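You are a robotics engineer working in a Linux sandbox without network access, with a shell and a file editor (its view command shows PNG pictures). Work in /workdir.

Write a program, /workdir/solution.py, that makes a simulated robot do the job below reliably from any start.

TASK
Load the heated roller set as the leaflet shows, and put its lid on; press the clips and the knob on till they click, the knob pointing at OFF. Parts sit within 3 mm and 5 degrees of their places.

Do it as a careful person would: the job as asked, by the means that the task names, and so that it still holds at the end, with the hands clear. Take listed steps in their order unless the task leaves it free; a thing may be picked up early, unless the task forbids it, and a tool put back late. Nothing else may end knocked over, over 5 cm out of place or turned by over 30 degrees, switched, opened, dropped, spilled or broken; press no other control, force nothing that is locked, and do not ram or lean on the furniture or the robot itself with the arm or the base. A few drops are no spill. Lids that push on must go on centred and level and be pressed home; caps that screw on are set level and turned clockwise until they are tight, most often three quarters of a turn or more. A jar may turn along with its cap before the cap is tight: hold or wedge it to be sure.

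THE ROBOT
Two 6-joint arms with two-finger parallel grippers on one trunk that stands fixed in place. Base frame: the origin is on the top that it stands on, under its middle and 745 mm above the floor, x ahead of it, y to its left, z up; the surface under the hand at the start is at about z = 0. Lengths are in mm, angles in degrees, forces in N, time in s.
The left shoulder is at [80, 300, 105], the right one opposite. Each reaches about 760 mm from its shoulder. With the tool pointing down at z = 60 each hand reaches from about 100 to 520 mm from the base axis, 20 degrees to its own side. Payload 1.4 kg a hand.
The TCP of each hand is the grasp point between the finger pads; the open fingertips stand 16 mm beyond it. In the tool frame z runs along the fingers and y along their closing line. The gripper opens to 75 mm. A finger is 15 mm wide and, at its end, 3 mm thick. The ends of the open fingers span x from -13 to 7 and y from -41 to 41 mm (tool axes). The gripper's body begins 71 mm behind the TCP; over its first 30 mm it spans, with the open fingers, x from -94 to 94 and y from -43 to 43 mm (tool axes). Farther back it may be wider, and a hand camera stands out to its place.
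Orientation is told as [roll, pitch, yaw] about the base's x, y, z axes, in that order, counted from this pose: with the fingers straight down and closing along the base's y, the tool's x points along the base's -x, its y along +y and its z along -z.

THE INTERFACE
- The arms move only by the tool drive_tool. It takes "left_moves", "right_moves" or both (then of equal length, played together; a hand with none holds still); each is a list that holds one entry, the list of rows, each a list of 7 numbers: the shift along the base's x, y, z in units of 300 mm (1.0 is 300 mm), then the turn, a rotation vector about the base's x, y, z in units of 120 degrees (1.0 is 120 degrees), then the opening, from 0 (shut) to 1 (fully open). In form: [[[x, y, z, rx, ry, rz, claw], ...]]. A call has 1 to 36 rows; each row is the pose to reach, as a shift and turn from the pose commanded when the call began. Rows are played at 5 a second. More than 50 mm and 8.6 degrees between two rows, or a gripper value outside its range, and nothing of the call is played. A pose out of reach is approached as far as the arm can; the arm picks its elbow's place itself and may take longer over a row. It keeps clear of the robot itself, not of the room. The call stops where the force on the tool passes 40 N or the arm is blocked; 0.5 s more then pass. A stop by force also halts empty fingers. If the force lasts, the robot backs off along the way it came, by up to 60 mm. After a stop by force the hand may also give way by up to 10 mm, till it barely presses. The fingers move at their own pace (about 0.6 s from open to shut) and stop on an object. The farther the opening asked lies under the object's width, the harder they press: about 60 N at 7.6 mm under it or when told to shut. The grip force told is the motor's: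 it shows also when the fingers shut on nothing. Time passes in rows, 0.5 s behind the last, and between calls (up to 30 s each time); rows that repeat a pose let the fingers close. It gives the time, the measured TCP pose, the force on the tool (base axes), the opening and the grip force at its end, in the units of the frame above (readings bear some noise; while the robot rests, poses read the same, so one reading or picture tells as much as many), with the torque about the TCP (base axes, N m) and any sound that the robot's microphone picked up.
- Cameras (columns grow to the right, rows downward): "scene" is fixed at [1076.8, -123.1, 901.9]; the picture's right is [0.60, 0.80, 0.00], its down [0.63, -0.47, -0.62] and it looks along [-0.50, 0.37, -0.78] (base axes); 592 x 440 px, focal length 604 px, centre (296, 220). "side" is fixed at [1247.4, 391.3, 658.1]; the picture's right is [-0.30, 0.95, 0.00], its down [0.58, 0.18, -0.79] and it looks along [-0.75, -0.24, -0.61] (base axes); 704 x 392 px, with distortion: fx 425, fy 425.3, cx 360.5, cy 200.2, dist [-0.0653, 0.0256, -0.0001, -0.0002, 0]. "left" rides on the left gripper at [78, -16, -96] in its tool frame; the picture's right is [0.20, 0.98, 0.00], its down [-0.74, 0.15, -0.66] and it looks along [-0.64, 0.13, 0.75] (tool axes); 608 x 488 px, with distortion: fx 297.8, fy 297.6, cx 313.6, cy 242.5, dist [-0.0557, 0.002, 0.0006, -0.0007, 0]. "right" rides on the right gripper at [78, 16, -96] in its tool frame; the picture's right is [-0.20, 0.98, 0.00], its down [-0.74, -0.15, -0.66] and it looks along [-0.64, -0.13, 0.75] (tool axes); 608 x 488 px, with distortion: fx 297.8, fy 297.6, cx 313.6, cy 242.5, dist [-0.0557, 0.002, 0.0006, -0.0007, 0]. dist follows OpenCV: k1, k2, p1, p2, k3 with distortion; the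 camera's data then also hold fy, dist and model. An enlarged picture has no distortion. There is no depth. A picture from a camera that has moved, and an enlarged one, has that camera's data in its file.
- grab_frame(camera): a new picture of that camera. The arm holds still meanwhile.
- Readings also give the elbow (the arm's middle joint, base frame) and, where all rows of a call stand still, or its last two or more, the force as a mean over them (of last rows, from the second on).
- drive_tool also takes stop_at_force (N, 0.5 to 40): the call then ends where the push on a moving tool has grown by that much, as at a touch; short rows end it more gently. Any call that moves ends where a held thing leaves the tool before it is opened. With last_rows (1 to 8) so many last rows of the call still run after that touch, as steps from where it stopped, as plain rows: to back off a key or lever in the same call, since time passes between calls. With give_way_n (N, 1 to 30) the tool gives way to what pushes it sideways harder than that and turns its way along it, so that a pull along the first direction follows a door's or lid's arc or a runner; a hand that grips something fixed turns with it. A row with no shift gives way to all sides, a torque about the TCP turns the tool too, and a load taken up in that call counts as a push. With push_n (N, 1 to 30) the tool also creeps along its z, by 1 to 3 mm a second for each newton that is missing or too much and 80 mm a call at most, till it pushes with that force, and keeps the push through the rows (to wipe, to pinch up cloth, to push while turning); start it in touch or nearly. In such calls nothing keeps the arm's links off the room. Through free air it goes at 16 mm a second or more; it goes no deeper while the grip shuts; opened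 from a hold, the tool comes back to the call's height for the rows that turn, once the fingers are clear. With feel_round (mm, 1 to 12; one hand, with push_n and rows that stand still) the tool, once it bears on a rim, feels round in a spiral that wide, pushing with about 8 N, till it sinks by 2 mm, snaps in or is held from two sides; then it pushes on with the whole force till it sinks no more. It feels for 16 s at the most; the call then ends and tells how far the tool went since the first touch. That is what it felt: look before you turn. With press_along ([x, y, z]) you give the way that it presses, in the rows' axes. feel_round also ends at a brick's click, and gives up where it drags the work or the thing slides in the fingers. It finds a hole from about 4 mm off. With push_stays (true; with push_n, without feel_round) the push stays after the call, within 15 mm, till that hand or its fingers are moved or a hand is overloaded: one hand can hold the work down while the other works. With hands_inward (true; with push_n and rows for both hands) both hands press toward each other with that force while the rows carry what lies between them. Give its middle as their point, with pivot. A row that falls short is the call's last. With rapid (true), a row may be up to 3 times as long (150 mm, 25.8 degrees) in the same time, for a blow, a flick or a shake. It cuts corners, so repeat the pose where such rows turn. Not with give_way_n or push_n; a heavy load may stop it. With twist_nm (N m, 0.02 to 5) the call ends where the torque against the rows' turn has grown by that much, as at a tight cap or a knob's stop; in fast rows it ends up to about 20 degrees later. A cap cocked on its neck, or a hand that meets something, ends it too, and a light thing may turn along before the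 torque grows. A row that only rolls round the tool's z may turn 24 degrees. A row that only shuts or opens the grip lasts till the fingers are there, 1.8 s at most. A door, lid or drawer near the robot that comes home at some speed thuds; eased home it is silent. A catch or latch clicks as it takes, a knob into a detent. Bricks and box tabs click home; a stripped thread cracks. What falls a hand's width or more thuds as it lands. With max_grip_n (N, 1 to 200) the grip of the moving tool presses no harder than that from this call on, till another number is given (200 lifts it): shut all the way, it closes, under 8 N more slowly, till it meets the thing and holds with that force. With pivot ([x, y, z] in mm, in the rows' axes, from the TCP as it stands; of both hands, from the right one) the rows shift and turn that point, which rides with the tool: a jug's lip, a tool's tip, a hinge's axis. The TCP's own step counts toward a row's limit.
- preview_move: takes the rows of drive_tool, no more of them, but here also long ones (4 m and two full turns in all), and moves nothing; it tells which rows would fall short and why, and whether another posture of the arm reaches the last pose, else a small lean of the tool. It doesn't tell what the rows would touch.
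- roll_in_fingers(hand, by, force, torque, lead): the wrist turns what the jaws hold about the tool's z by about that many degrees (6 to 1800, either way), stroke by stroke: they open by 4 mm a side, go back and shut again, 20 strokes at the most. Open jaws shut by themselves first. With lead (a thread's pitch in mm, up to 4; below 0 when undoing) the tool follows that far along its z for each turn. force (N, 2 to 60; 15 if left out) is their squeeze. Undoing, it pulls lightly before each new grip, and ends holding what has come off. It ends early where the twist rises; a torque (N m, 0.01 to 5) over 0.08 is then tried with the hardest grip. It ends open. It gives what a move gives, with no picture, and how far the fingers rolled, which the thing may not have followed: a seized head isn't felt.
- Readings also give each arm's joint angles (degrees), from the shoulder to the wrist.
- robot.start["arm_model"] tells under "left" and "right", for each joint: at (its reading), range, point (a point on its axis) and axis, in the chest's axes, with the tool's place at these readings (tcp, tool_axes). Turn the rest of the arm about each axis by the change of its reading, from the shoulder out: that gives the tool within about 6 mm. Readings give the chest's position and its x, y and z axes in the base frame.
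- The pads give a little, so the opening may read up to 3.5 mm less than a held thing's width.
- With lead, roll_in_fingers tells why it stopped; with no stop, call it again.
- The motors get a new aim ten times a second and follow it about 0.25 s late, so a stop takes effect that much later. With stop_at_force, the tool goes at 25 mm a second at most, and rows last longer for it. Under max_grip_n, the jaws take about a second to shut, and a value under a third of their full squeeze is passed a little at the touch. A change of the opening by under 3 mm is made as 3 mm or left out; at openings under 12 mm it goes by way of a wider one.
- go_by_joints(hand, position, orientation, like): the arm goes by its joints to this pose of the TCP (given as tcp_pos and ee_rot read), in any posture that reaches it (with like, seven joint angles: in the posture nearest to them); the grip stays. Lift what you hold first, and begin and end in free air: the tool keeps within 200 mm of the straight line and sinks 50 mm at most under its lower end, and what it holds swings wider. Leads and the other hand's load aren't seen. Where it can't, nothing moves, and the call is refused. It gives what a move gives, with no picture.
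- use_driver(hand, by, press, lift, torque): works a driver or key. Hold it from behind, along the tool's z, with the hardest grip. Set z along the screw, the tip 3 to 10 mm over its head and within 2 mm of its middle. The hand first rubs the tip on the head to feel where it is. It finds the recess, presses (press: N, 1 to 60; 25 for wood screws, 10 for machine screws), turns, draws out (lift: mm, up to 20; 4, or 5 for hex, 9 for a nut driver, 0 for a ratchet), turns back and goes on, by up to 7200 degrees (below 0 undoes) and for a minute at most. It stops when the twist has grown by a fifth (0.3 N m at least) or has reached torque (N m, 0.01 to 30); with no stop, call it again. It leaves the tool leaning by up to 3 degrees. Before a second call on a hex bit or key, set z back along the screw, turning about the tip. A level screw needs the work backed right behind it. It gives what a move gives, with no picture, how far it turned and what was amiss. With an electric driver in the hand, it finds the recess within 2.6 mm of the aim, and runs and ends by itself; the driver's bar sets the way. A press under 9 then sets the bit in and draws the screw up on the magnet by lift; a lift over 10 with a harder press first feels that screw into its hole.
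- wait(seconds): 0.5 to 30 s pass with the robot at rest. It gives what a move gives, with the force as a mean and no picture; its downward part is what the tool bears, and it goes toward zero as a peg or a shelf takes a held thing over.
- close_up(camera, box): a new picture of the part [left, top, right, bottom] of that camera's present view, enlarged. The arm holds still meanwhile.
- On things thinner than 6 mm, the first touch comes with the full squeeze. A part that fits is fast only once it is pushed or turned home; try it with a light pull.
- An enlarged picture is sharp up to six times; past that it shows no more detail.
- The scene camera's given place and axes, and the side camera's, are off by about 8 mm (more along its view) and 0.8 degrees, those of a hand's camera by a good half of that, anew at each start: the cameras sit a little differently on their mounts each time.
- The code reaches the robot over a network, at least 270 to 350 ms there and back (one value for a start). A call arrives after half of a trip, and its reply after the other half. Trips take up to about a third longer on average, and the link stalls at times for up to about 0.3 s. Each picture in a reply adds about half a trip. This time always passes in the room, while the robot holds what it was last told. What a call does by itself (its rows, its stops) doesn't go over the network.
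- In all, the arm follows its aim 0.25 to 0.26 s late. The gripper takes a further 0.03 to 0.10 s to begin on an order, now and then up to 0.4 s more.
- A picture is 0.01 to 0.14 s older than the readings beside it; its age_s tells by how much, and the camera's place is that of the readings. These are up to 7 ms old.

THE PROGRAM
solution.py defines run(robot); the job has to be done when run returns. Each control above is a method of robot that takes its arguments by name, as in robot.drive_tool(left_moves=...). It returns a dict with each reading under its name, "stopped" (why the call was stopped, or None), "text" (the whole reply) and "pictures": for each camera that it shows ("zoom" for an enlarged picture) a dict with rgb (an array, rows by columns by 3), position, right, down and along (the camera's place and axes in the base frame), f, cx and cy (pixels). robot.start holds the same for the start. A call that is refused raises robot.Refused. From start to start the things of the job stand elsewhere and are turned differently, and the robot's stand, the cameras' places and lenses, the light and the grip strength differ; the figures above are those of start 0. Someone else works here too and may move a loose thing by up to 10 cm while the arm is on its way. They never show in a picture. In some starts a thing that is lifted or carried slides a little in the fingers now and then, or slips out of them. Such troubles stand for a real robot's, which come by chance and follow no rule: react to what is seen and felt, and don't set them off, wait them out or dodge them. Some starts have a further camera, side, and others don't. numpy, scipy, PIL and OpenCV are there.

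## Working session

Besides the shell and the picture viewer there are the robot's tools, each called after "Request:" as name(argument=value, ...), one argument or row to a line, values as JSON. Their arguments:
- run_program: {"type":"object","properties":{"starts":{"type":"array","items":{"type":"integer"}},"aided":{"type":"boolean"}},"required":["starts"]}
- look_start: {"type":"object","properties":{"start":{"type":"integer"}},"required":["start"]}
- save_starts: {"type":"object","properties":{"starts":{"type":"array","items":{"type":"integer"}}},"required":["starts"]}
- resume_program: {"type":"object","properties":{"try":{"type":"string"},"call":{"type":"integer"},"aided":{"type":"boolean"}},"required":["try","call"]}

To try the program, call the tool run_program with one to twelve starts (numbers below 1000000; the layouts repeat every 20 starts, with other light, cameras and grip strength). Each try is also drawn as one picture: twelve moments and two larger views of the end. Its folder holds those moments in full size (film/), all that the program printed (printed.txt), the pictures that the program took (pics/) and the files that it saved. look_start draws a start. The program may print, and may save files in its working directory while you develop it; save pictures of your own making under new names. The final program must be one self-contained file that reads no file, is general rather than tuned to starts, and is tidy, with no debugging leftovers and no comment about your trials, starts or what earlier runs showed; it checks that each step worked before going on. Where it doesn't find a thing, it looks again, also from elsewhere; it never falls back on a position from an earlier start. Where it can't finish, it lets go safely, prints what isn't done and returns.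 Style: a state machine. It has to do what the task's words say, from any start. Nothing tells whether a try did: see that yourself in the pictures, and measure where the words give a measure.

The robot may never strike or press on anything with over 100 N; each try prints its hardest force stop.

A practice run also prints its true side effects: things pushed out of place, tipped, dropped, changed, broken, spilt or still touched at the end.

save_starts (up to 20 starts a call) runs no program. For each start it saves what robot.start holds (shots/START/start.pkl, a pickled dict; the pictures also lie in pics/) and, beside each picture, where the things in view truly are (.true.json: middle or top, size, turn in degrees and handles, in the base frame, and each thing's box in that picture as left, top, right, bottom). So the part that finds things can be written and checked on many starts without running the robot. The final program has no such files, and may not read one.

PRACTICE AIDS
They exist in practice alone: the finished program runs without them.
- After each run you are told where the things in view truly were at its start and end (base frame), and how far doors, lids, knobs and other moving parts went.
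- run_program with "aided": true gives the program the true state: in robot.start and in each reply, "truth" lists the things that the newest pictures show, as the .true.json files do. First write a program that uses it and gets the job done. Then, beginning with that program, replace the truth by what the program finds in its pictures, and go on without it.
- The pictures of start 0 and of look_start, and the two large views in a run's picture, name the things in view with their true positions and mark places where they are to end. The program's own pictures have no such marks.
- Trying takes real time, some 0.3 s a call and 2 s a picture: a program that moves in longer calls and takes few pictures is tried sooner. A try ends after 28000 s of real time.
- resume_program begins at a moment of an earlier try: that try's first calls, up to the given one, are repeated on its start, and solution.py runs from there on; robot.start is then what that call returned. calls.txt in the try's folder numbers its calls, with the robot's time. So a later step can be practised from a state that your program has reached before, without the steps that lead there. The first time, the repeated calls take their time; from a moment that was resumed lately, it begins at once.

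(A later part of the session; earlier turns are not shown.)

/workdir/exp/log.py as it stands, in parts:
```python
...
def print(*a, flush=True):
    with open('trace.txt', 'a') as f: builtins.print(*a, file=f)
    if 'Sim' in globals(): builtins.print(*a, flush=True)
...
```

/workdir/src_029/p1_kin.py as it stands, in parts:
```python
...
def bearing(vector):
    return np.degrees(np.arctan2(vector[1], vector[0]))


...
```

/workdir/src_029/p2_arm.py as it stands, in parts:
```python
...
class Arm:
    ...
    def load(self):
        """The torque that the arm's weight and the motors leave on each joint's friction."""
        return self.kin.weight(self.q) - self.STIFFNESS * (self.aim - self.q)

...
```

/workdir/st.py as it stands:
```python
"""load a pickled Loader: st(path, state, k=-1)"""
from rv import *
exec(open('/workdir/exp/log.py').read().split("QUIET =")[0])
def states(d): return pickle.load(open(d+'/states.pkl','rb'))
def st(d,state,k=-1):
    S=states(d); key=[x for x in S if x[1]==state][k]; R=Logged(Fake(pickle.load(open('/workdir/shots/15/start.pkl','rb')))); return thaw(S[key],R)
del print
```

```bash
cd /workdir && for s in 42 50 33 47 51 44 31 36 52 54 57 59; do echo "=== $s"; grep -E "^(hook |hooked|swept|pinch)" runs/029_start$s/trace.txt | cut -c1-170; done; cat k5.py
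```

```text
=== 42
pinch 773.8221459608698 [275.5  39.9   8.5] 70 -25 11 [  4.7  73.4  22.   17.1  59.8 -14. ] -9.414329254250802 133.98542486688328
hook [-38.6  93.2   0. ] 12 16 18 6 [ 16.7  72.2  34.9  -7.9  87.5 -76.2] 9.539317942816638
hooked [ 0.4  1.4 -0.8]
swept [ 0.  -5.8 -5.2]
pinch 734.470764356398 [246.3 118.6   8.4] 76 -10 11 [ 1.9 65.9 40.2 -2.  76.1 -5.8] 15.897896395990685 0.0
pinch 735.5565547108491 [246.9 118.8   8.1] 76 -10 11 [ 1.9 66.2 39.2 -1.3 76.1 -6. ] 15.573082969419403 0.5451116934328695
pinch 736.0909471552225 [247.4 118.8   8.7] 78 -10 11 [ 1.8 65.4 42.6 -5.9 76.  -5.5] 11.617437779536147 0.38256222046385346
pinched [-0.9  0.7 -0.6]
=== 50
pinch 779.7530156195179 [285.3  71.    8.8] 74 -20 11 [ 5.7 74.8 22.1 10.8 68.4 -6.9] 8.27226107239342 116.27238638750893
hook [-27.  -53.9   0. ] 6 16 18 6 [  7.4  70.3  36.9  -3.4 107.9  84.8] 10.918072026871213
hooked [-0.3  1.3  1.1]
swept [-0.2  3.8 -6. ]
pinch 768.4509758656683 [264.8  28.    7.5] 62 -5 2 [12.6 70.3 22.1 26.1 86.5 -2.6] -3.183027478637385 136.72384313252874
hook [-25.1 105.9   0. ] 18 16 18 6 [ 16.4  65.4  45.   -4.2  74.9 -88. ] 6.857593884770337
hooked [-0.3 -1.1 -2.6]
swept [-1.6 -6.1 -4.5]
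pinch 740.6419919742366 [252.2 115.8   7.9] 78 -5 11 [ 6.1 66.5 40.9 -5.  85.8 -1. ] 10.773425896410629 1.2265741035893711
pinch 740.8951076117407 [252.1 116.2   8.1] 78 -5 11 [ 6.1 66.7 40.5 -4.6 86.  -1.1] 10.988028216790354 1.0119717832096455
pinch 738.6144613724658 [250.  117.4   9.5] 78 -5 11 [ 6.  65.4 42.5 -5.4 86.  -1.1] 12.341436643783226 0.0
pinched [-0.9 -0.3  1.4]
=== 33
pinch 767.1729343580228 [276.2  40.3   9. ] 64 0 11 [ 9.  70.7 22.6 20.6 90.  -0.6] -9.372017110884514 133.56106437212398
hook [-39.   92.9   0. ] 12 16 18 6 [ 15.1  67.1  44.1 -13.6  87.7 -74.8] 10.356050753622569
hooked [-0.5 -0.3 -5.3]
swept [ 0.3 -2.4 -5.7]
pinch 725.5942089217913 [243.3 125.2   8.5] 72 -5 11 [ 1.3 63.4 40.8  1.7 84.  -2.7] 13.391007713146337 0.0
=== 47
pinch 765.6155141229125 [269.8  60.4   8.1] 74 -25 11 [ 6.2 73.2 23.4  6.6 62.6 -9.3] 9.464018810329918 114.1452123459913
hook [-31.4  73.4   0. ] 18 24 18 2 [ 17.9  67.1  40.8 -14.5  91.4 -53.1] 9.313560977480078
hooked [-0.8 -0.5 -1.6]
swept [-0.6 -6.7 -4.7]
pinch 734.411163452572 [247.6 120.9   7.8] 76 -5 11 [ 6.5 63.6 43.3 -7.9 86.1 -1.5] 15.249524598050357 0.0
pinch 731.9914885305637 [246.8 121.4   7.6] 76 -5 11 [ 6.4 63.4 43.7 -8.1 86.1 -1.6] 15.062694661253957 0.0
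pinch 732.3944104752718 [247.2 121.1   9.9] 76 -5 11 [ 6.5 63.1 43.7 -7.8 86.2 -1.6] 17.015180381542834 0.0
pinched [1.  1.4 0.6]
=== 51
pinch 790.6854244264206 [275.6  39.9   7.9] 60 -25 11 [  5.4  70.7  22.9  32.2  64.1 -18.1] -12.730169617330887 136.71331318282688
hook [-35.8  94.4   0. ] 18 16 12 6 [ 14.1  71.3  36.8  -6.1  78.5 -77.8] 8.100169887479574
hooked [-1.  -0.4 -1.7]
swept [ 0.5 -7.1 -4.4]
pinch 756.0313536232884 [248.7 118.5   7.6] 80 -5 8 [ 2.9 71.3 33.2 -2.4 83.1 -3.5] 6.5339778616230575 13.211380588497128
hook [ -9.2 -54.9   0. ] 0 24 18 2 [  2.7  60.2  50.9  -1.6 110.5  73.9] 14.10418363461427
hooked [-0.2  1.6  2.1]
swept [ 0.2  5.6 -2.3]
pinch 754.2968228016632 [243.8  76.3   7.6] 82 -20 2 [ 1.9 72.5 32.3 -3.9 64.  -6.1] 2.396060088286518 23.993650402592614
hook [-1.8 57.8  0. ] 0 24 18 2 [ 10.3  61.7  45.2   7.2  72.4 -87.3] 17.23331143393375
hooked [ 0.7  0.4 -2.1]
swept [ 0.6 -2.8 -1.4]
pinch 746.7035227339494 [239.7 121.9   8.2] 78 -5 11 [ 2.7 68.7 36.4 -1.1 83.2 -3.6] 9.222150155476328 5.269324866422622
pinch 746.5738004416953 [240.2 121.7   8. ] 78 -5 11 [ 2.8 68.8 36.2 -0.8 83.4 -3.7] 9.661202375773073 5.014033538906295
pinch 748.5959168602218 [242.3 122.1   8.7] 80 -5 11 [ 2.7 68.9 37.7 -4.4 83.3 -3.5] 7.130554879754257 6.497975641648194
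pinched [-0.   0.8  0.5]
=== 44
pinch 767.7109271846812 [275.6  39.9   8.4] 70 -25 11 [  3.9  72.3  23.   14.7  60.1 -11.5] -4.189430365331248 128.09493052018098
hook [-43.   91.4   0. ] 18 16 18 6 [ 14.8  66.3  44.  -10.5  82.1 -82.7] 6.0610150651687835
hooked [ 0.1  1.3 -0.2]
swept [-2.5 -3.9 -7.7]
pinch 724.9789336930294 [245.9 122.7   8.5] 72 -5 11 [ 2.2 63.  41.1  1.2 82.7 -2.2] 18.817159181137313 0.0
pinch 724.3728908282158 [245.5 123.    8.5] 72 -5 11 [ 2.2 63.2 40.9  1.2 82.9 -2.2] 19.129750646972823 0.0
pinch 722.2579926817576 [243.4 123.4   9.4] 72 -5 11 [ 2.2 62.5 42.1  0.8 82.9 -2.2] 19.402433354100964 0.0
pinched [-1.   0.5  2.3]
=== 31
pinch 791.6013010843866 [276.4  39.9   8.2] 60 -25 11 [  5.5  70.6  22.9  32.2  64.1 -18.6] -14.506975191675565 138.49181162695294
hook [-36.6  94.4   0. ] 18 16 12 6 [ 14.3  72.4  36.1  -8.6  79.5 -75.8] 6.69297783072804
hooked [-1.5 -0.  -2.7]
swept [-1.1 -1.7 -6.2]
pinch 754.7562689727603 [247.4 121.5   8. ] 80 -5 11 [ 2.7 71.4 33.  -2.4 83.2 -3.9] 6.410739579968421 10.47999933388845
hook [ -7.7 -54.9   0. ] 0 16 18 2 [  2.8  59.4  54.    0.8 111.9  99.3] 12.777287592497885
hooked [ 0.5 -0.4 -1.4]
swept [ 0.8 -1.  -2.1]
pinch 753.9437581878938 [243.1  74.7   8.1] 80 -20 2 [ 2.1 73.2 28.8  1.  64.2 -7.5] 2.055620429040445 26.804234976239144
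hook [-0.8 59.4  0. ] 0 24 18 2 [ 10.3  60.9  48.1   3.3  71.9 -85.4] 15.624728919576864
hooked [ 0.4 -0.  -3.2]
swept [ 0.  -3.1 -2.8]
pinch 747.2636782140111 [240.  120.6   8. ] 78 -10 11 [ 1.5 69.9 34.1  0.2 77.  -5.5] 10.919616301488958 5.18875971076197
pinch 746.0159416454596 [239.6 120.7   8.5] 78 -10 11 [ 1.7 69.4 34.9  0.1 77.2 -5.6] 11.408841070969999 4.18174172499722
pinch 746.919743603352 [240.6 122.9   8.9] 78 -5 11 [ 2.8 68.7 36.3 -0.8 83.4 -4.2] 10.297829569149613 4.30890321011017
pinched [1.1 0.1 0.5]
=== 36
pinch 782.1769519537023 [276.5  39.4   8.3] 70 -25 11 [  3.2  73.4  22.1  18.9  60.7 -15.2] -13.813996470687854 138.32730498628206
hook [-39.8  93.7   0. ] 18 16 12 6 [ 13.1  68.7  41.5  -8.4  78.9 -79.9] 9.6743260660441
hooked [-0.4 -1.3  2.5]
swept [-0.4 -5.9 -7.2]
pinch 744.3888574246384 [247.2 118.9   8.2] 78 -10 11 [ 0.2 69.1 35.6 -0.9 76.8 -6.5] 11.063768027478034 4.024405137865747
hook [ -7.7 -54.9   0. ] 0 24 18 2 [  1.2  56.1  59.1  -6.9 111.   71.5] 17.088153803376233
hooked [-2.1  0.9 -0.7]
swept [ 0.6  9.4 -2.9]
pinch 743.2603020926514 [243.3  82.6   8. ] 80 -20 8 [ 0.2 70.5 34.4 -2.3 64.1 -8.6] 6.90976948986588 12.043914327828588
hook [-3.1 51.3  0. ] 0 24 18 2 [   8.    59.1   45.7   14.9   69.1 -100.2] 22.01688640414133
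hooked [-1.3  2.7 -2.8]
swept [ 0.3 -3.2 -2.9]
pinch 737.4705606416193 [240.6 121.2   8.3] 78 -10 11 [-0.  65.6 42.5 -4.3 76.7 -6.5] 11.173888523519693 0.8261114764803068
pinch 737.9080275601763 [240.8 121.    8. ] 78 -10 11 [ 0.  65.9 41.8 -3.9 76.8 -6.6] 10.898808938161878 1.1011910618381222
pinch 735.9577387712737 [238.8 120.6   8.9] 78 -10 11 [ 0.1 64.9 43.6 -4.6 76.8 -6.6] 11.829819458189036 0.17018054181096431
pinched [-0.5 -0.4 -1.6]
=== 52
pinch 775.1674167325417 [276.7  40.1   8.8] 70 -25 11 [  4.9  73.1  22.4  17.3  61.4 -11.7] -7.7646710517474276 132.08959786497638
hook [-40.8  92.6   0. ] 18 16 12 6 [ 15.8  67.3  45.4 -14.5  83.7 -73.7] 8.611287489174913
hooked [-0.5  0.5 -6.1]
swept [-0.7 -5.9 -6.6]
pinch 733.7839560613179 [246.4 118.8   8.3] 76 -5 11 [ 3.3 64.3 43.1 -3.4 83.7 -1.9] 11.987134136692958 0.012865863307041536
pinch 735.4239301875248 [247.2 118.8   8.2] 76 -5 11 [ 3.4 64.9 41.8 -2.7 83.7 -1.9] 12.068586344552926 0.0
pinch 732.3400243568306 [244.1 119.3   8.9] 76 -5 11 [ 3.3 63.9 43.7 -3.6 83.7 -1.9] 12.849904823917555 0.0
pinched [0.6 0.7 1.3]
=== 54
pinch 785.9463962204977 [275.5  39.8   8.3] 70 -25 11 [ 2.6 73.  23.1 18.9 60.1 -8.9] -14.036759795796456 137.84836068921857
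hook [-39.3  93.    0. ] 18 16 12 6 [ 12.3  70.6  38.7  -8.6  78.5 -70.9] 7.438305678597047
hooked [0.1 1.3 2.1]
swept [-0.3 -3.9 -7.6]
pinch 751.6648578547665 [249.1 119.4   8.5] 80 -5 11 [ 0.9 69.1 37.1 -4.  82.3  1.3] 6.880476217297783 7.115944194734771
hook [ -9.9 -54.8   0. ] 0 24 18 2 [ -0.2  60.2  49.8   0.9 106.5  79.7] 16.931108355084802
hooked [-0.6 -0.4  1.5]
swept [ 0.9  7.2 -2.6]
pinch 748.1667840587335 [242.4  78.6   8.2] 82 -20 5 [-0.2 69.5 37.9 -6.4 63.2 -1.4] 3.0237919363439687 16.43840253458273
hook [-2.3 55.4  0. ] 0 24 18 2 [  7.8  59.5  50.1   3.5  70.3 -81. ] 17.430486224100527
hooked [-1.2  0.3  1.8]
swept [ 0.2  0.3 -3.7]
pinch 745.7533227858113 [243.5 123.7   8.4] 78 -5 11 [ 0.6 67.6 38.4 -1.7 82.4  1. ] 11.16385919636592 1.9212884127814647
pinch 746.0122346997066 [243.6 123.9   8.4] 78 -5 11 [ 0.6 68.  37.5 -1.1 82.4  1. ] 11.33064761875039 2.4152000655233485
pinch 743.7046745322142 [241.4 124.9  10. ] 78 -5 11 [ 0.6 66.5 40.1 -2.2 82.4  1. ] 12.227749957386564 0.0
pinched [ 0.9  0.7 -1.2]
=== 57
pinch 771.695593871467 [275.5  39.8   8.3] 64 0 8 [ 8.8 70.4 23.2 21.1 89.7 -1.4] -9.600705417418453 136.3589246364185
hook [-38.5  93.3   0. ] 12 16 18 6 [ 14.9  69.8  39.1 -10.8  87.4 -74.9] 7.848340693273414
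hooked [-0.2 -0.2 -2. ]
swept [-0.9 -3.1 -6.7]
pinch 732.6904569620068 [245.  121.4   8.1] 76 -10 11 [ 0.2 63.9 43.3 -4.3 77.4 -4.6] 15.598240921279924 0.0
pinch 733.9350064568296 [245.4 121.6   8.1] 76 -10 11 [ 0.2 64.4 42.4 -3.9 77.4 -4.6] 15.593170355836207 0.0
pinch 730.9824022491646 [242.5 122.6   9. ] 76 -10 11 [ 0.1 63.4 44.2 -4.6 77.4 -4.6] 16.456139987257416 0.0
pinched [-0.3 -0.1 -3. ]
=== 59
pinch 768.8256615291102 [290.1  70.9   7.7] 74 -25 11 [  3.2  74.3  22.5   9.9  60.6 -12.8] 8.98742970098254 115.29622672042251
hook [-27.  -53.9   0. ] 6 16 18 6 [  5.3  65.3  44.8  -6.5 103.4  83.6] 13.603191743100524
hooked [ 0.1  0.4 -5.7]
swept [-0.9  2.3 -5.7]
pinch 756.1193642132373 [269.4  25.8   8.2] 62 0 8 [12.6 69.8 22.5 24.  90.1 -3.4] -3.00637286294851 130.2866908898986
hook [-29.  108.4   0. ] 18 24 18 2 [ 15.7  63.1  42.5   3.7  74.1 -86.6] 19.519803677649506
hooked [-0.3 -0.6 -3.1]
swept [-2.1 -0.8 -2.7]
pinch 715.9288903221066 [242.6 125.4   8.4] 70 -5 11 [ 4.  60.7 44.4  3.3 84.3 -5.6] 17.40224484237153 0.0
pinch 715.1724881895105 [242.1 125.5   8.5] 70 -5 11 [ 4.1 60.7 44.2  3.6 84.3 -5.7] 17.58044146456237 0.0
pinch 713.5217506871015 [240.5 125.6   9.1] 68 -5 11 [ 4.2 61.9 40.1  8.5 84.5 -5.9] 18.30595659291953 0.0
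pinched [ 1.2 -0.7  2.3]
from st import *
np.set_printoptions(precision=1,suppress=True,linewidth=200,sign=' ')
for run in sys.argv[1:]:
    L=pickle.load(open(f'runs/{run}/log.pkl','rb')); print(run); Hs=None; S=states('runs/'+run); names={k[0]:k[1] for k in S}; state=''
    for i,l in enumerate(L):
        T={t['name']:t for t in l.get('truth',[])}
        if 'roller heater' in T: Hs=T['roller heater']
        if 'things' in l and 'roller lid' in T:
            lid=[t for t in l['things'] if t[0]=='Lid']
            if lid and lid[0][2][0]<650:
                _,_,p,A,c=lid[0]; H=Pose([*l['x'][33:35],0],turn(2,l['x'][35])); t=T['roller lid']
                bel=H.local(p+48*A[:,2])-[38,0,99.2]; Ht=Pose([*Hs['centre'][:2],0],turn(2,wrap(Hs['yaw']-180))); tr=Ht.local(np.array(t['centre']))-[38,0,99.2]
                if abs(tr[2])<30: print(i,state[:7].ljust(7),c[:4],'bel',bel,'tilt',(H.axes.T@A[:,2])[:2]*57.3,'yaw %.1f'%wrap(bearing(H.axes.T@A[:,0]),180),'| true',tr,'tilt',t['tilt'],'yaw',wrap(t['yaw']-Hs['yaw'],180),'| err',(tr-bel))
        if i in names: state=names[i]
```

```bash
cd /workdir && cat > k18.py <<'E'
from st import *
np.set_printoptions(precision=1,suppress=True,linewidth=200,sign=' ')
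for run in sys.argv[1:]:
    L=pickle.load(open(f'runs/{run}/log.pkl','rb')); print(run); S=states('runs/'+run); names={k[0]:k[1] for k in S}; state=''
    first=min(k[0] for k in S if k[1]=='stretch'); n=0
    for i,l in enumerate(L):
        if i>=first:
            T={t['name']:t for t in l.get('truth',[])}
            if 'things' in l and 'roller lid' in T and n<int(os.environ.get('N',9)):
                lid=[t for t in l['things'] if t[0]=='Lid']; t=T['roller lid']; n+=1
                b=''
                if lid:
                    _,_,p,A,c=lid[0]; b='%s bel %s tilt %s yaw %.1f'%(c[:4],p+48*A[:,2],A[:2,2]*57.3,bearing(A[:,0]))
                print(i,state[:8].ljust(8),'true',t['centre'],t['yaw'],t['tilt'],'|',b)
        if i in names: state=names[i]
E
python3 k18.py 029_start{51,31,54,36,57,42,50,44,47,52,59} 2>&1 | cut -c1-170
```

```text
029_start51
493 stretch  true [794.0, 247.0, 57.0] -93.0 0 | None bel [ 804.   248.2   55.1] tilt [ 0.6 -0.1] yaw 84.6
495 stretch  true [794.0, 247.0, 57.0] -93.0 0 | None bel [ 804.7  246.1   56. ] tilt [ 0.2  0.2] yaw 86.7
508 set_down true [537.0, 137.0, 161.0] -93.0 152 | None bel [ 607.4  122.1  161.2] tilt [ 0.  0.] yaw 88.5
510 search   true [505.0, 327.0, 57.0] -98.0 149 | 
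512 search   true [376.0, 1080.0, -696.0] -67.0 161 | 
514 search   true [376.0, 1080.0, -696.0] -67.0 161 | 
516 search   true [376.0, 1080.0, -696.0] -67.0 161 | 
518 search   true [376.0, 1080.0, -696.0] -67.0 161 | 
520 search   true [376.0, 1080.0, -696.0] -67.0 161 | 
029_start31
507 stretch  true [794.0, 246.0, 57.0] -93.0 0 | None bel [ 803.4  243.8   56.4] tilt [-0.  0.] yaw 85.3
509 stretch  true [794.0, 246.0, 57.0] -93.0 0 | None bel [ 804.1  243.3   56.5] tilt [ 0.1  0.3] yaw 86.5
522 set_down true [498.0, 183.0, 146.0] -97.0 129 | None bel [ 601.9  123.3  161.2] tilt [ 0.  0.] yaw 88.3
524 search   true [518.0, 204.0, 145.0] -110.0 125 | 
526 search   true [430.0, 132.0, 121.0] -84.0 143 | 
528 search   true [452.0, 242.0, 97.0] -35.0 145 | 
530 search   true [461.0, 167.0, 125.0] -10.0 161 | 
532 search   true [443.0, 154.0, 119.0] -39.0 160 | 
534 search   true [443.0, 154.0, 119.0] -39.0 160 | 
029_start54
518 stretch  true [792.0, 266.0, 57.0] -91.0 0 | None bel [ 802.9  274.8   57. ] tilt [ 0.3  0. ] yaw -90.0
520 stretch  true [792.0, 266.0, 57.0] -91.0 0 | None bel [ 805.5  274.1   56.4] tilt [-0.   0.2] yaw -91.0
534 set_down true [676.0, 122.0, 97.0] -92.0 11 | None bel [ 611.5  137.4  161.2] tilt [ 0.  0.] yaw -89.4
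536 search   true [676.0, 122.0, 97.0] -92.0 11 | 
538 search   true [676.0, 122.0, 97.0] -92.0 11 | 
540 search   true [676.0, 122.0, 97.0] -92.0 11 | 
542 search   true [676.0, 122.0, 97.0] -92.0 11 | 
544 search   true [676.0, 122.0, 97.0] -92.0 11 | 
546 search   true [676.0, 122.0, 97.0] -92.0 11 | 
029_start36
494 stretch  true [790.0, 263.0, 57.0] -91.0 0 | None bel [ 796.4  265.1   57.1] tilt [ 0.1  0.1] yaw 90.8
496 stretch  true [790.0, 263.0, 57.0] -91.0 0 | None bel [ 797.4  264.2   56. ] tilt [ 0.3  0.2] yaw 89.0
509 set_down true [619.0, 131.0, 106.0] -85.0 0 | None bel [ 591.1  138.1  161.2] tilt [ 0.  0.] yaw 90.3
511 search   true [619.0, 131.0, 106.0] -85.0 0 | 
513 search   true [619.0, 131.0, 106.0] -85.0 0 | 
515 search   true [619.0, 131.0, 106.0] -85.0 0 | 
517 search   true [619.0, 131.0, 106.0] -85.0 0 | 
519 search   true [619.0, 131.0, 106.0] -85.0 0 | 
521 search   true [619.0, 131.0, 106.0] -85.0 0 | 
029_start57
480 stretch  true [794.0, 264.0, 57.0] -90.0 0 | None bel [ 790.7  264.1   57.3] tilt [-0.2 -0.3] yaw -89.9
482 stretch  true [794.0, 264.0, 57.0] -90.0 0 | None bel [ 793.   263.2   56.1] tilt [ 0.1  0.2] yaw -90.7
495 set_down true [593.0, 135.0, 161.0] -90.0 0 | None bel [ 587.7  134.3  161.2] tilt [ 0.  0.] yaw -89.9
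497 approach true [593.0, 135.0, 161.0] -90.0 0 | None bel [ 590.8  134.9  161.4] tilt [ 1.  -0.4] yaw -89.2
499 approach true [593.0, 135.0, 161.0] -90.0 0 | None bel [ 592.5  134.6  161.2] tilt [ 0.3  0.1] yaw -89.1
511 set_down true [275.0, 84.0, 57.0] -101.0 0 | None bel [ 271.8   83.1   57. ] tilt [ 0.  0.] yaw -100.0
513 approach true [275.0, 84.0, 57.0] -101.0 0 | None bel [ 272.3   82.6   57.3] tilt [ 0.3 -0.1] yaw -100.3
515 approach true [275.0, 84.0, 57.0] -101.0 0 | None bel [ 273.1   82.3   57.1] tilt [ 0.3  0. ] yaw -100.5
538 set_down true [218.0, 52.0, 57.0] -60.0 0 | None bel [ 216.    50.2   57. ] tilt [ 0.  0.] yaw -60.0
029_start42
507 stretch  true [793.0, 238.0, 57.0] -91.0 0 | None bel [ 790.8  241.7   56.9] tilt [ 0.5 -0.3] yaw 90.7
509 stretch  true [793.0, 238.0, 57.0] -91.0 0 | None bel [ 793.2  241.4   56.1] tilt [ 0.1  0.1] yaw 89.0
520 set_down true [587.0, 114.0, 161.0] -88.0 0 | None bel [ 588.   114.7  161.2] tilt [ 0.  0.] yaw 90.2
522 approach true [587.0, 114.0, 161.0] -88.0 0 | None bel [ 586.3  117.4  161.2] tilt [ 0.6 -0.1] yaw 92.3
524 approach true [587.0, 114.0, 161.0] -88.0 0 | None bel [ 587.7  116.7  161.4] tilt [ 0.5  0. ] yaw 91.7
536 set_down true [256.0, 83.0, 57.0] -101.0 0 | None bel [ 253.7   82.8   57. ] tilt [ 0.  0.] yaw 80.0
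538 approach true [256.0, 83.0, 57.0] -101.0 0 | None bel [ 253.2   83.2   57.2] tilt [ 0.6 -0.3] yaw 79.3
540 approach true [256.0, 83.0, 57.0] -101.0 0 | None bel [ 254.7   83.2   57.5] tilt [ 0.  -0.1] yaw 79.1
545 align    true [581.0, 118.0, 171.0] 0.0 1 | Hand bel [ 583.   120.8  171.6] tilt [ 0.4 -0.1] yaw -179.5
029_start50
497 stretch  true [795.0, 215.0, 57.0] -91.0 0 | None bel [ 793.8  203.6   57. ] tilt [ 0.   0.1] yaw 87.4
499 stretch  true [795.0, 215.0, 57.0] -91.0 0 | None bel [ 794.8  202.6   56.1] tilt [ 0.4  0.2] yaw 88.3
511 set_down true [587.0, 90.0, 161.0] -89.0 0 | None bel [ 581.9   80.1  161.2] tilt [ 0.  0.] yaw 89.3
513 approach true [587.0, 90.0, 161.0] -89.0 0 | None bel [ 584.5   80.8  161.2] tilt [ 0.3 -0.3] yaw 90.6
515 approach true [587.0, 90.0, 161.0] -89.0 0 | None bel [ 586.1   80.3  161.2] tilt [ 0.3  0. ] yaw 90.4
528 set_down true [259.0, 87.0, 57.0] -99.0 0 | None bel [ 253.8   82.7   57. ] tilt [ 0.  0.] yaw 80.0
530 approach true [259.0, 87.0, 57.0] -99.0 0 | None bel [ 255.4   82.7   57.5] tilt [ 0.5 -0.7] yaw 80.4
532 approach true [259.0, 87.0, 57.0] -99.0 0 | None bel [ 256.6   82.4   57.4] tilt [ 0.1 -0.1] yaw 79.8
537 align    true [581.0, 97.0, 174.0] 0.0 0 | Hand bel [ 579.1   88.9  174.4] tilt [-0.1  0. ] yaw 179.5
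029_start44
488 stretch  true [793.0, 249.0, 57.0] -90.0 0 | None bel [ 783.6  257.8   56.5] tilt [-0.1  0.4] yaw 90.2
490 stretch  true [793.0, 249.0, 57.0] -90.0 0 | None bel [ 783.3  255.7   56.5] tilt [ 0.1  0.1] yaw 90.2
502 set_down true [593.0, 111.0, 161.0] -88.0 0 | None bel [ 581.8  114.7  161.2] tilt [ 0.  0.] yaw 92.8
504 approach true [593.0, 111.0, 161.0] -88.0 0 | None bel [ 584.1  116.   161.4] tilt [ 0.4 -0.2] yaw 92.2
506 approach true [593.0, 111.0, 161.0] -88.0 0 | None bel [ 584.8  115.5  161.4] tilt [ 0.2 -0.1] yaw 92.1
519 set_down true [282.0, 51.0, 57.0] -100.0 0 | None bel [ 272.7   52.    57. ] tilt [ 0.  0.] yaw 80.0
521 approach true [282.0, 51.0, 57.0] -100.0 0 | None bel [ 271.9   52.2   57.2] tilt [ 0.4 -0.2] yaw 80.4
523 approach true [282.0, 51.0, 57.0] -100.0 0 | None bel [ 272.9   51.7   57.6] tilt [ 0.2 -0.1] yaw 79.6
527 align    true [593.0, 117.0, 173.0] 2.0 0 | Hand bel [ 582.2  121.9  172.7] tilt [ 0.1 -0. ] yaw -177.1
029_start47
518 stretch  true [805.0, 212.0, 57.0] -90.0 0 | None bel [ 788.8  201.1   55.6] tilt [-0.2 -0.1] yaw 89.0
520 stretch  true [805.0, 212.0, 57.0] -90.0 0 | None bel [ 785.9  200.1   55.6] tilt [ 1.   0.3] yaw 88.6
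534 set_down true [599.0, 84.0, 161.0] -90.0 0 | None bel [ 573.6   74.6  161.2] tilt [ 0.  0.] yaw 88.8
536 approach true [599.0, 84.0, 161.0] -90.0 0 | None bel [ 576.4   74.7  162. ] tilt [ 0.1 -0.3] yaw 89.3
538 approach true [599.0, 84.0, 161.0] -90.0 0 | None bel [ 579.4   73.8  161.6] tilt [ 0.3 -0.1] yaw 89.9
552 set_down true [279.0, 122.0, 57.0] -99.0 0 | None bel [ 257.5  116.1   57. ] tilt [ 0.  0.] yaw 80.0
554 approach true [279.0, 122.0, 57.0] -99.0 0 | None bel [ 256.2  116.3   58. ] tilt [ 0.2 -0.5] yaw 80.1
556 approach true [279.0, 122.0, 57.0] -99.0 0 | None bel [ 256.8  116.5   57.7] tilt [ 0.  -0.2] yaw 79.9
563 align    true [599.0, 87.0, 173.0] 0.0 1 | Hand bel [ 576.3   78.7  172.7] tilt [-0.4  0.3] yaw 178.9
029_start52
521 stretch  true [792.0, 241.0, 57.0] -90.0 0 | None bel [ 792.9  240.6   56.4] tilt [ 0. -0.] yaw 90.1
523 stretch  true [792.0, 241.0, 57.0] -90.0 0 | None bel [ 793.2  240.    56.2] tilt [ 0.1  0. ] yaw 89.4
536 set_down true [587.0, 113.0, 161.0] -89.0 0 | None bel [ 585.3  111.9  161.2] tilt [ 0.  0.] yaw 90.7
538 approach true [587.0, 113.0, 161.0] -89.0 0 | None bel [ 586.2  112.3  161.1] tilt [ 1.3  0. ] yaw 90.6
540 approach true [587.0, 113.0, 161.0] -89.0 0 | None bel [ 587.7  112.1  161.4] tilt [ 0.4  0. ] yaw 90.2
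553 set_down true [257.0, 79.0, 57.0] -101.0 0 | None bel [ 254.6   81.7   57. ] tilt [ 0.  0.] yaw 80.0
555 approach true [257.0, 79.0, 57.0] -101.0 0 | None bel [ 255.5   79.4   57.1] tilt [ 0.1  0.1] yaw 79.6
557 approach true [257.0, 79.0, 57.0] -101.0 0 | None bel [ 256.5   79.5   57.6] tilt [ 0.  -0.1] yaw 79.3
562 align    true [584.0, 119.0, 174.0] 1.0 0 | Hand bel [ 583.8  118.1  174.4] tilt [-0.1 -0. ] yaw -179.2
029_start59
513 stretch  true [777.0, 237.0, 57.0] -91.0 0 | None bel [ 771.8  233.7   56.9] tilt [-0.   0.2] yaw -92.0
515 stretch  true [777.0, 237.0, 57.0] -91.0 0 | None bel [ 772.1  232.5   56.5] tilt [ 0.1  0.2] yaw -91.3
529 set_down true [573.0, 108.0, 161.0] -92.0 0 | None bel [ 565.6  103.9  161.2] tilt [ 0.  0.] yaw -91.3
531 approach true [573.0, 108.0, 161.0] -92.0 0 | None bel [ 566.1  104.   161.2] tilt [ 0.7 -0.1] yaw -91.7
533 approach true [573.0, 108.0, 161.0] -92.0 0 | None bel [ 565.9  104.1  161.4] tilt [ 0.4  0.2] yaw -91.5
538 align    true [576.0, 115.0, 168.0] 179.0 0 | Hand bel [ 567.9  112.2  168.9] tilt [ 0.1 -0.1] yaw 178.5
541 align    true [573.0, 114.0, 145.0] 180.0 0 | Hand bel [ 564.7  112.8  145. ] tilt [ 0.1 -0.5] yaw 179.0
543 align    true [574.0, 115.0, 114.0] 179.0 0 | Hand bel [ 566.1  113.6  114.4] tilt [-0.3 -0.4] yaw 178.9
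555 check_li true [573.0, 116.0, 99.0] 179.0 0 | None bel [ 565.9  112.6   99.3] tilt [-0.   0.1] yaw 178.9
```

```bash
cd /workdir && cat dr.py; for r in 51:495:508 31:509:522 54:520:534 36:496:509 42:509:520; do python3 dr.py 029_start$r 2>&1 | cut -c1-220; done
```

```text
from st import *
def dump(run,a,b):
    L=pickle.load(open(f'runs/{run}/log.pkl','rb')); kin=Kinematics(L[0]); S=states('runs/'+run)
    key=max([k for k in S if k[0]<=a],key=lambda k:k[0]); ld=thaw(S[key],Logged(Fake(pickle.load(open('/workdir/shots/15/start.pkl','rb')))))
    aim=ld.arm.aim; p,R=kin.pose(aim)
    for i in range(key[0]+1,b+1):
        l=L[i]
        if l['call']=='drive_tool':
            r=np.array(l['args']['left_moves'][0][-1]); p=p+300*r[:3]; R=spin(120*r[3:6])@R; c=kin.solve(p,R)[0]; q=np.array(l['left_joint angles'])[kin.USED]
            if i>=a: print(i,'n',len(l['args']['left_moves'][0]),'tcp',l['left_tcp_pos'],'lag',c-q,'d %.0f'%norm(p-l['left_tcp_pos']),'F',l['left_contact_force'],'w',l['left_gripper_width'],(l['stopped'] or '')[:50],l.get('heard') or '')
            if l['stopped']: p,R=kin.pose(q)
        elif l['call']=='go_by_joints':
            p=np.array(l['args']['position']); R=Rotation.from_euler('xyz',l['args']['orientation'],degrees=True).as_matrix()@turn(1,180).T
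if __name__=='__main__':
    for a in sys.argv[1:]:
        run,x,y=a.split(':'); print(run); dump(run,int(x),int(y))
029_start51
496 n 15 tcp [802.1, 248.1, 108.5] lag [ 0.1 -0.5 -0.3  0.3  0.2 -0.1] d 8 F [7.3, 0.2, 0.8] w 42.5  
497 n 5 tcp [801.3, 248.8, 95.5] lag [ 0.1 -0.1 -0.7  0.3  0.1  0.1] d 7 F [11.0, -0.4, -0.4] w 42.5  
498 n 1 tcp [801.4, 249.2, 95.5] lag [ 0.1 -0.2 -0.6  0.2  0.1  0.1] d 7 F [9.2, -0.4, 0.3] w 26.9  
499 n 8 tcp [801.8, 249.4, 106.6] lag [ 0.  -2.3 -1.  -1.4 -0.2  0.1] d 42 F [13.6, -1.9, -2.1] w 26.9  
500 n 18 tcp [591.5, 127.2, 215.5] lag [ 0.  -0.7 -1.8 -0.7 -0.2  0.3] d 24 F [-5.2, 2.1, -4.1] w 26.9  
501 n 5 tcp [593.7, 125.9, 213.9] lag [-0.  -0.6 -0.5 -1.4 -0.1  0.1] d 16 F [0.1, 0.7, -1.4] w 26.9  
502 n 5 tcp [593.7, 126.5, 214.0] lag [ 0.1 -0.5 -0.7 -1.1 -0.1  0.1] d 15 F [0.0, 0.4, -2.6] w 26.9  
503 n 8 tcp [597.0, 125.8, 210.2] lag [ 0.2 -0.5 -0.5  0.9  0.   0.3] d 5 F [0.0, -1.5, -2.1] w 26.9  
504 n 5 tcp [597.0, 125.8, 210.2] lag [-0.  -0.1 -0.4  0.5 -0.2  0.1] d 1 F [0.5, -0.5, -0.7] w 26.9  
505 n 1 tcp [597.1, 125.9, 210.2] lag [-0.  -0.1 -0.4  0.5 -0.2  0.1] d 1 F [-0.7, -0.7, -2.0] w 44.5  
506 n 11 tcp [598.2, 125.4, 296.6] lag [ 0.  -0.9  0.4 -1.2 -0.2  0.1] d 10 F [1.1, -0.9, -0.1] w 44.5  
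507 n 13 tcp [481.3, 144.4, 262.0] lag [ 0.4 -0.6 -0.4 -0.4  0.5  0.5] d 7 F [2.4, -0.5, 1.2] w 44.5  
029_start31
510 n 11 tcp [798.6, 249.3, 103.4] lag [-0.1 -1.   0.  -0.2 -0.3 -0. ] d 13 F [5.7, -0.9, -1.2] w 42.6  
511 n 5 tcp [798.1, 247.3, 100.2] lag [-0.2  0.1 -0.3 -0.4 -0.1 -0. ] d 4 F [-0.1, 0.9, -1.2] w 42.6  
512 n 5 tcp [799.0, 247.9, 95.9] lag [-0.1 -1.1  1.5 -1.2 -0.  -0.1] d 6 F [-8.4, 0.8, -0.8] w 42.6  
513 n 1 tcp [799.1, 247.8, 96.2] lag [-0.1 -1.2  1.7 -1.3 -0.1 -0.1] d 6 F [-9.6, 0.4, 1.0] w 26.9  
514 n 9 tcp [797.4, 249.4, 120.3] lag [-0.1 -2.8  3.1 -5.2 -0.3 -0.2] d 30 F [4.4, -0.5, -1.3] w 26.9  
515 n 18 tcp [587.3, 131.3, 219.4] lag [-0.1  0.4 -2.5 -1.5 -0.9 -0.2] d 24 F [-8.5, 2.5, -4.7] w 26.9  
516 n 5 tcp [592.2, 126.8, 210.5] lag [-0.1 -0.9 -0.1 -3.1 -0.1 -0.1] d 22 F [0.5, -1.0, -1.3] w 26.9  
517 n 8 tcp [593.9, 126.8, 209.8] lag [-0.1 -0.4  0.2 -2.4 -0.1  0.3] d 11 F [-0.3, 0.5, -0.8] w 26.9  
518 n 5 tcp [593.9, 127.2, 209.8] lag [-0.1 -0.4 -0.2 -0.4 -0.  -0.1] d 7 F [0.6, -0.1, -1.2] w 26.9  
519 n 1 tcp [593.7, 127.0, 209.8] lag [-0.1 -0.4 -0.2 -0.5 -0.1 -0.1] d 7 F [0.2, -1.4, 0.2] w 44.8  
520 n 11 tcp [592.6, 128.5, 301.4] lag [-0.1  0.  -0.3 -0.3  0.  -0.1] d 3 F [1.6, -1.0, 1.0] w 45.0  
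521 n 13 tcp [477.6, 146.3, 271.6] lag [ 0.  -0.5  0.6 -0.8  0.2  0.3] d 2 F [2.1, -0.6, 2.0] w 45.0  
029_start54
521 n 13 tcp [791.7, 271.1, 124.2] lag [ 0.2  1.6 -1.6  0.1  0.3  0.1] d 8 F [-15.4, 0.9, -1.8] w 42.5  
522 n 5 tcp [793.1, 270.6, 91.2] lag [ 0.1 -0.5 -1.3  0.8  0.2  0.2] d 13 F [4.6, -0.4, -1.6] w 42.5  
523 n 5 tcp [794.9, 270.6, 95.0] lag [ 0.1 -0.4 -0.4  0.1  0.1  0. ] d 9 F [0.4, 0.2, -1.6] w 42.5  
524 n 1 tcp [794.8, 271.0, 95.0] lag [ 0.1 -0.4 -0.5  0.2 -0.1  0. ] d 9 F [3.6, 0.4, 0.5] w 26.8  
525 n 10 tcp [794.0, 271.3, 107.0] lag [ 0.  -1.4 -2.5 -0.9 -0.   0.1] d 43 F [1.5, 0.4, -3.7] w 26.8  
526 n 18 tcp [595.3, 138.4, 221.6] lag [-0.1 -1.  -0.5 -1.2 -0.1  0. ] d 18 F [0.4, 0.0, -2.3] w 26.8  
527 n 5 tcp [596.3, 138.3, 219.5] lag [ 0.1 -0.3 -1.   0.   0.1  0.1] d 10 F [-2.5, 2.0, -3.5] w 26.8  
528 n 5 tcp [596.5, 138.3, 219.2] lag [ 0.1 -0.1 -1.   0.3 -0.  -0.1] d 9 F [-2.7, -0.4, -3.4] w 26.8  
529 n 10 tcp [599.0, 136.8, 211.3] lag [ 0.  -0.8  0.3  0.4  0.1 -0. ] d 5 F [1.4, -1.6, -1.1] w 26.8  
530 n 5 tcp [599.0, 136.5, 211.3] lag [ 0.  -0.2 -0.6  0.6 -0.  -0. ] d 4 F [-1.9, -0.1, -1.9] w 26.8  
531 n 1 tcp [599.1, 136.7, 211.4] lag [ 0.  -0.2 -0.5  0.5 -0.  -0. ] d 4 F [-2.3, 0.6, -2.5] w 44.8  
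532 n 11 tcp [599.7, 136.9, 294.3] lag [-0.  -0.6 -0.3 -0.4 -0.1 -0. ] d 10 F [1.5, -0.4, -0.8] w 44.8  
533 n 13 tcp [481.4, 151.5, 263.5] lag [ 0.1 -0.9 -0.1 -0.6  0.3  0.2] d 8 F [-3.9, 0.6, -4.6] w 44.8  
029_start36
497 n 10 tcp [792.1, 265.2, 113.1] lag [-0.1 -1.   0.7  0.5 -0.2 -0.3] d 5 F [2.3, 0.9, -0.7] w 42.8  
498 n 5 tcp [789.4, 265.1, 96.1] lag [-0.  -0.8  0.3 -0.3 -0.   0.1] d 8 F [-7.3, 0.3, -1.3] w 42.8  
499 n 1 tcp [789.3, 265.1, 96.4] lag [-0.  -0.7  0.2 -0.2 -0.   0.1] d 8 F [-3.4, -0.8, 0.4] w 26.8  
500 n 10 tcp [789.4, 266.0, 116.5] lag [ 0.  -2.2  0.8 -3.2 -0.3 -0.2] d 33 F [-0.6, 0.7, -2.1] w 26.8  
501 n 18 tcp [588.5, 137.1, 215.6] lag [-0.2 -1.  -1.3 -1.6 -0.3 -0.1] d 27 F [-0.5, 0.2, -3.2] w 26.9  
502 n 5 tcp [589.9, 136.3, 207.6] lag [-0.1 -1.1 -0.5 -2.3 -0.1 -0.2] d 25 F [0.0, -0.1, -2.1] w 26.9  
503 n 5 tcp [590.6, 135.6, 209.4] lag [-0.2 -1.2 -0.6 -1.9  0.  -0.3] d 23 F [2.8, -0.7, -1.2] w 26.9  
504 n 7 tcp [590.0, 138.3, 197.3] lag [-0.1 -1.2 -0.6 -2.1 -0.1  0. ] d 24 F [-1.0, 0.0, -1.7] w 26.9  
505 n 5 tcp [588.3, 139.6, 193.3] lag [ 0.1 -0.6 -0.1 -1.  -0.  -0.1] d 10 F [-1.0, 0.2, -0.8] w 26.9  
506 n 1 tcp [588.1, 139.2, 193.1] lag [-0.  -0.6 -0.1 -1.  -0.  -0.1] d 11 F [0.2, -0.9, -0.5] w 44.9  
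507 n 12 tcp [586.9, 139.5, 295.9] lag [-0.1 -0.3 -0.  -0.1 -0.1 -0.1] d 3 F [-0.3, 0.9, -1.0] w 44.9  
508 n 12 tcp [466.1, 156.7, 270.1] lag [-0.3 -0.3 -0.2 -0.4 -0.1 -0.3] d 4 F [3.8, -2.1, 4.8] w 44.9  
029_start42
510 n 11 tcp [791.0, 240.4, 104.9] lag [ 0.1 -1.  -0.8 -0.  -0.1 -0. ] d 19 F [0.9, -1.0, -2.1] w 42.9  
511 n 1 tcp [791.1, 240.5, 105.3] lag [ 0.1 -1.  -0.9 -0.  -0.3 -0. ] d 19 F [10.9, -1.2, 0.0] w 26.7  
512 n 9 tcp [789.4, 240.1, 124.5] lag [ 0.  -1.3 -0.7 -2.6 -0.1  0. ] d 33 F [-2.7, 0.8, -2.2] w 26.7  
513 n 18 tcp [581.3, 114.7, 224.2] lag [-0.  -1.1 -0.5 -2.8  0.  -0.1] d 26 F [2.0, -1.6, -1.8] w 26.7  
514 n 5 tcp [582.9, 113.5, 215.8] lag [ 0.  -1.  -0.6 -2.3 -0.  -0.1] d 24 F [0.7, -1.6, -1.3] w 26.7  
515 n 7 tcp [582.9, 114.2, 217.6] lag [ 0.1 -0.4 -0.1 -1.7  0.2  0. ] d 12 F [3.0, 0.7, 1.8] w 26.7  
516 n 5 tcp [582.8, 114.3, 217.2] lag [ 0.1 -0.4 -0.1 -0.4  0.1  0.2] d 6 F [1.5, -0.7, -1.1] w 26.7  
517 n 1 tcp [582.9, 114.4, 217.3] lag [ 0.1 -0.4 -0.1 -0.4  0.1  0.2] d 6 F [0.4, -0.6, -0.7] w 43.9  
518 n 11 tcp [582.1, 115.5, 309.1] lag [ 0.1 -0.1 -0.4  0.   0.1  0.1] d 5 F [-1.5, 0.3, -1.7] w 43.9  
519 n 13 tcp [471.5, 133.7, 273.6] lag [ 0.1 -0.4 -0.1 -0.4  0.3  0.3] d 5 F [1.0, -1.3, 0.9] w 43.9  
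```

```bash
cd /workdir && ls runs/029_start51/film/ && python3 rv.py 4 360 029_start51:495,508 029_start31:509,522 029_start54:520,534 029_start36:496,509
```

```text
00_0s.png
01_71s.png
02_110s.png
03_190s.png
04_298s.png
05_462s.png
06_634s.png
07_869s.png
08_1074s.png
09_1330s.png
10_1566s.png
11_1881s.png
```

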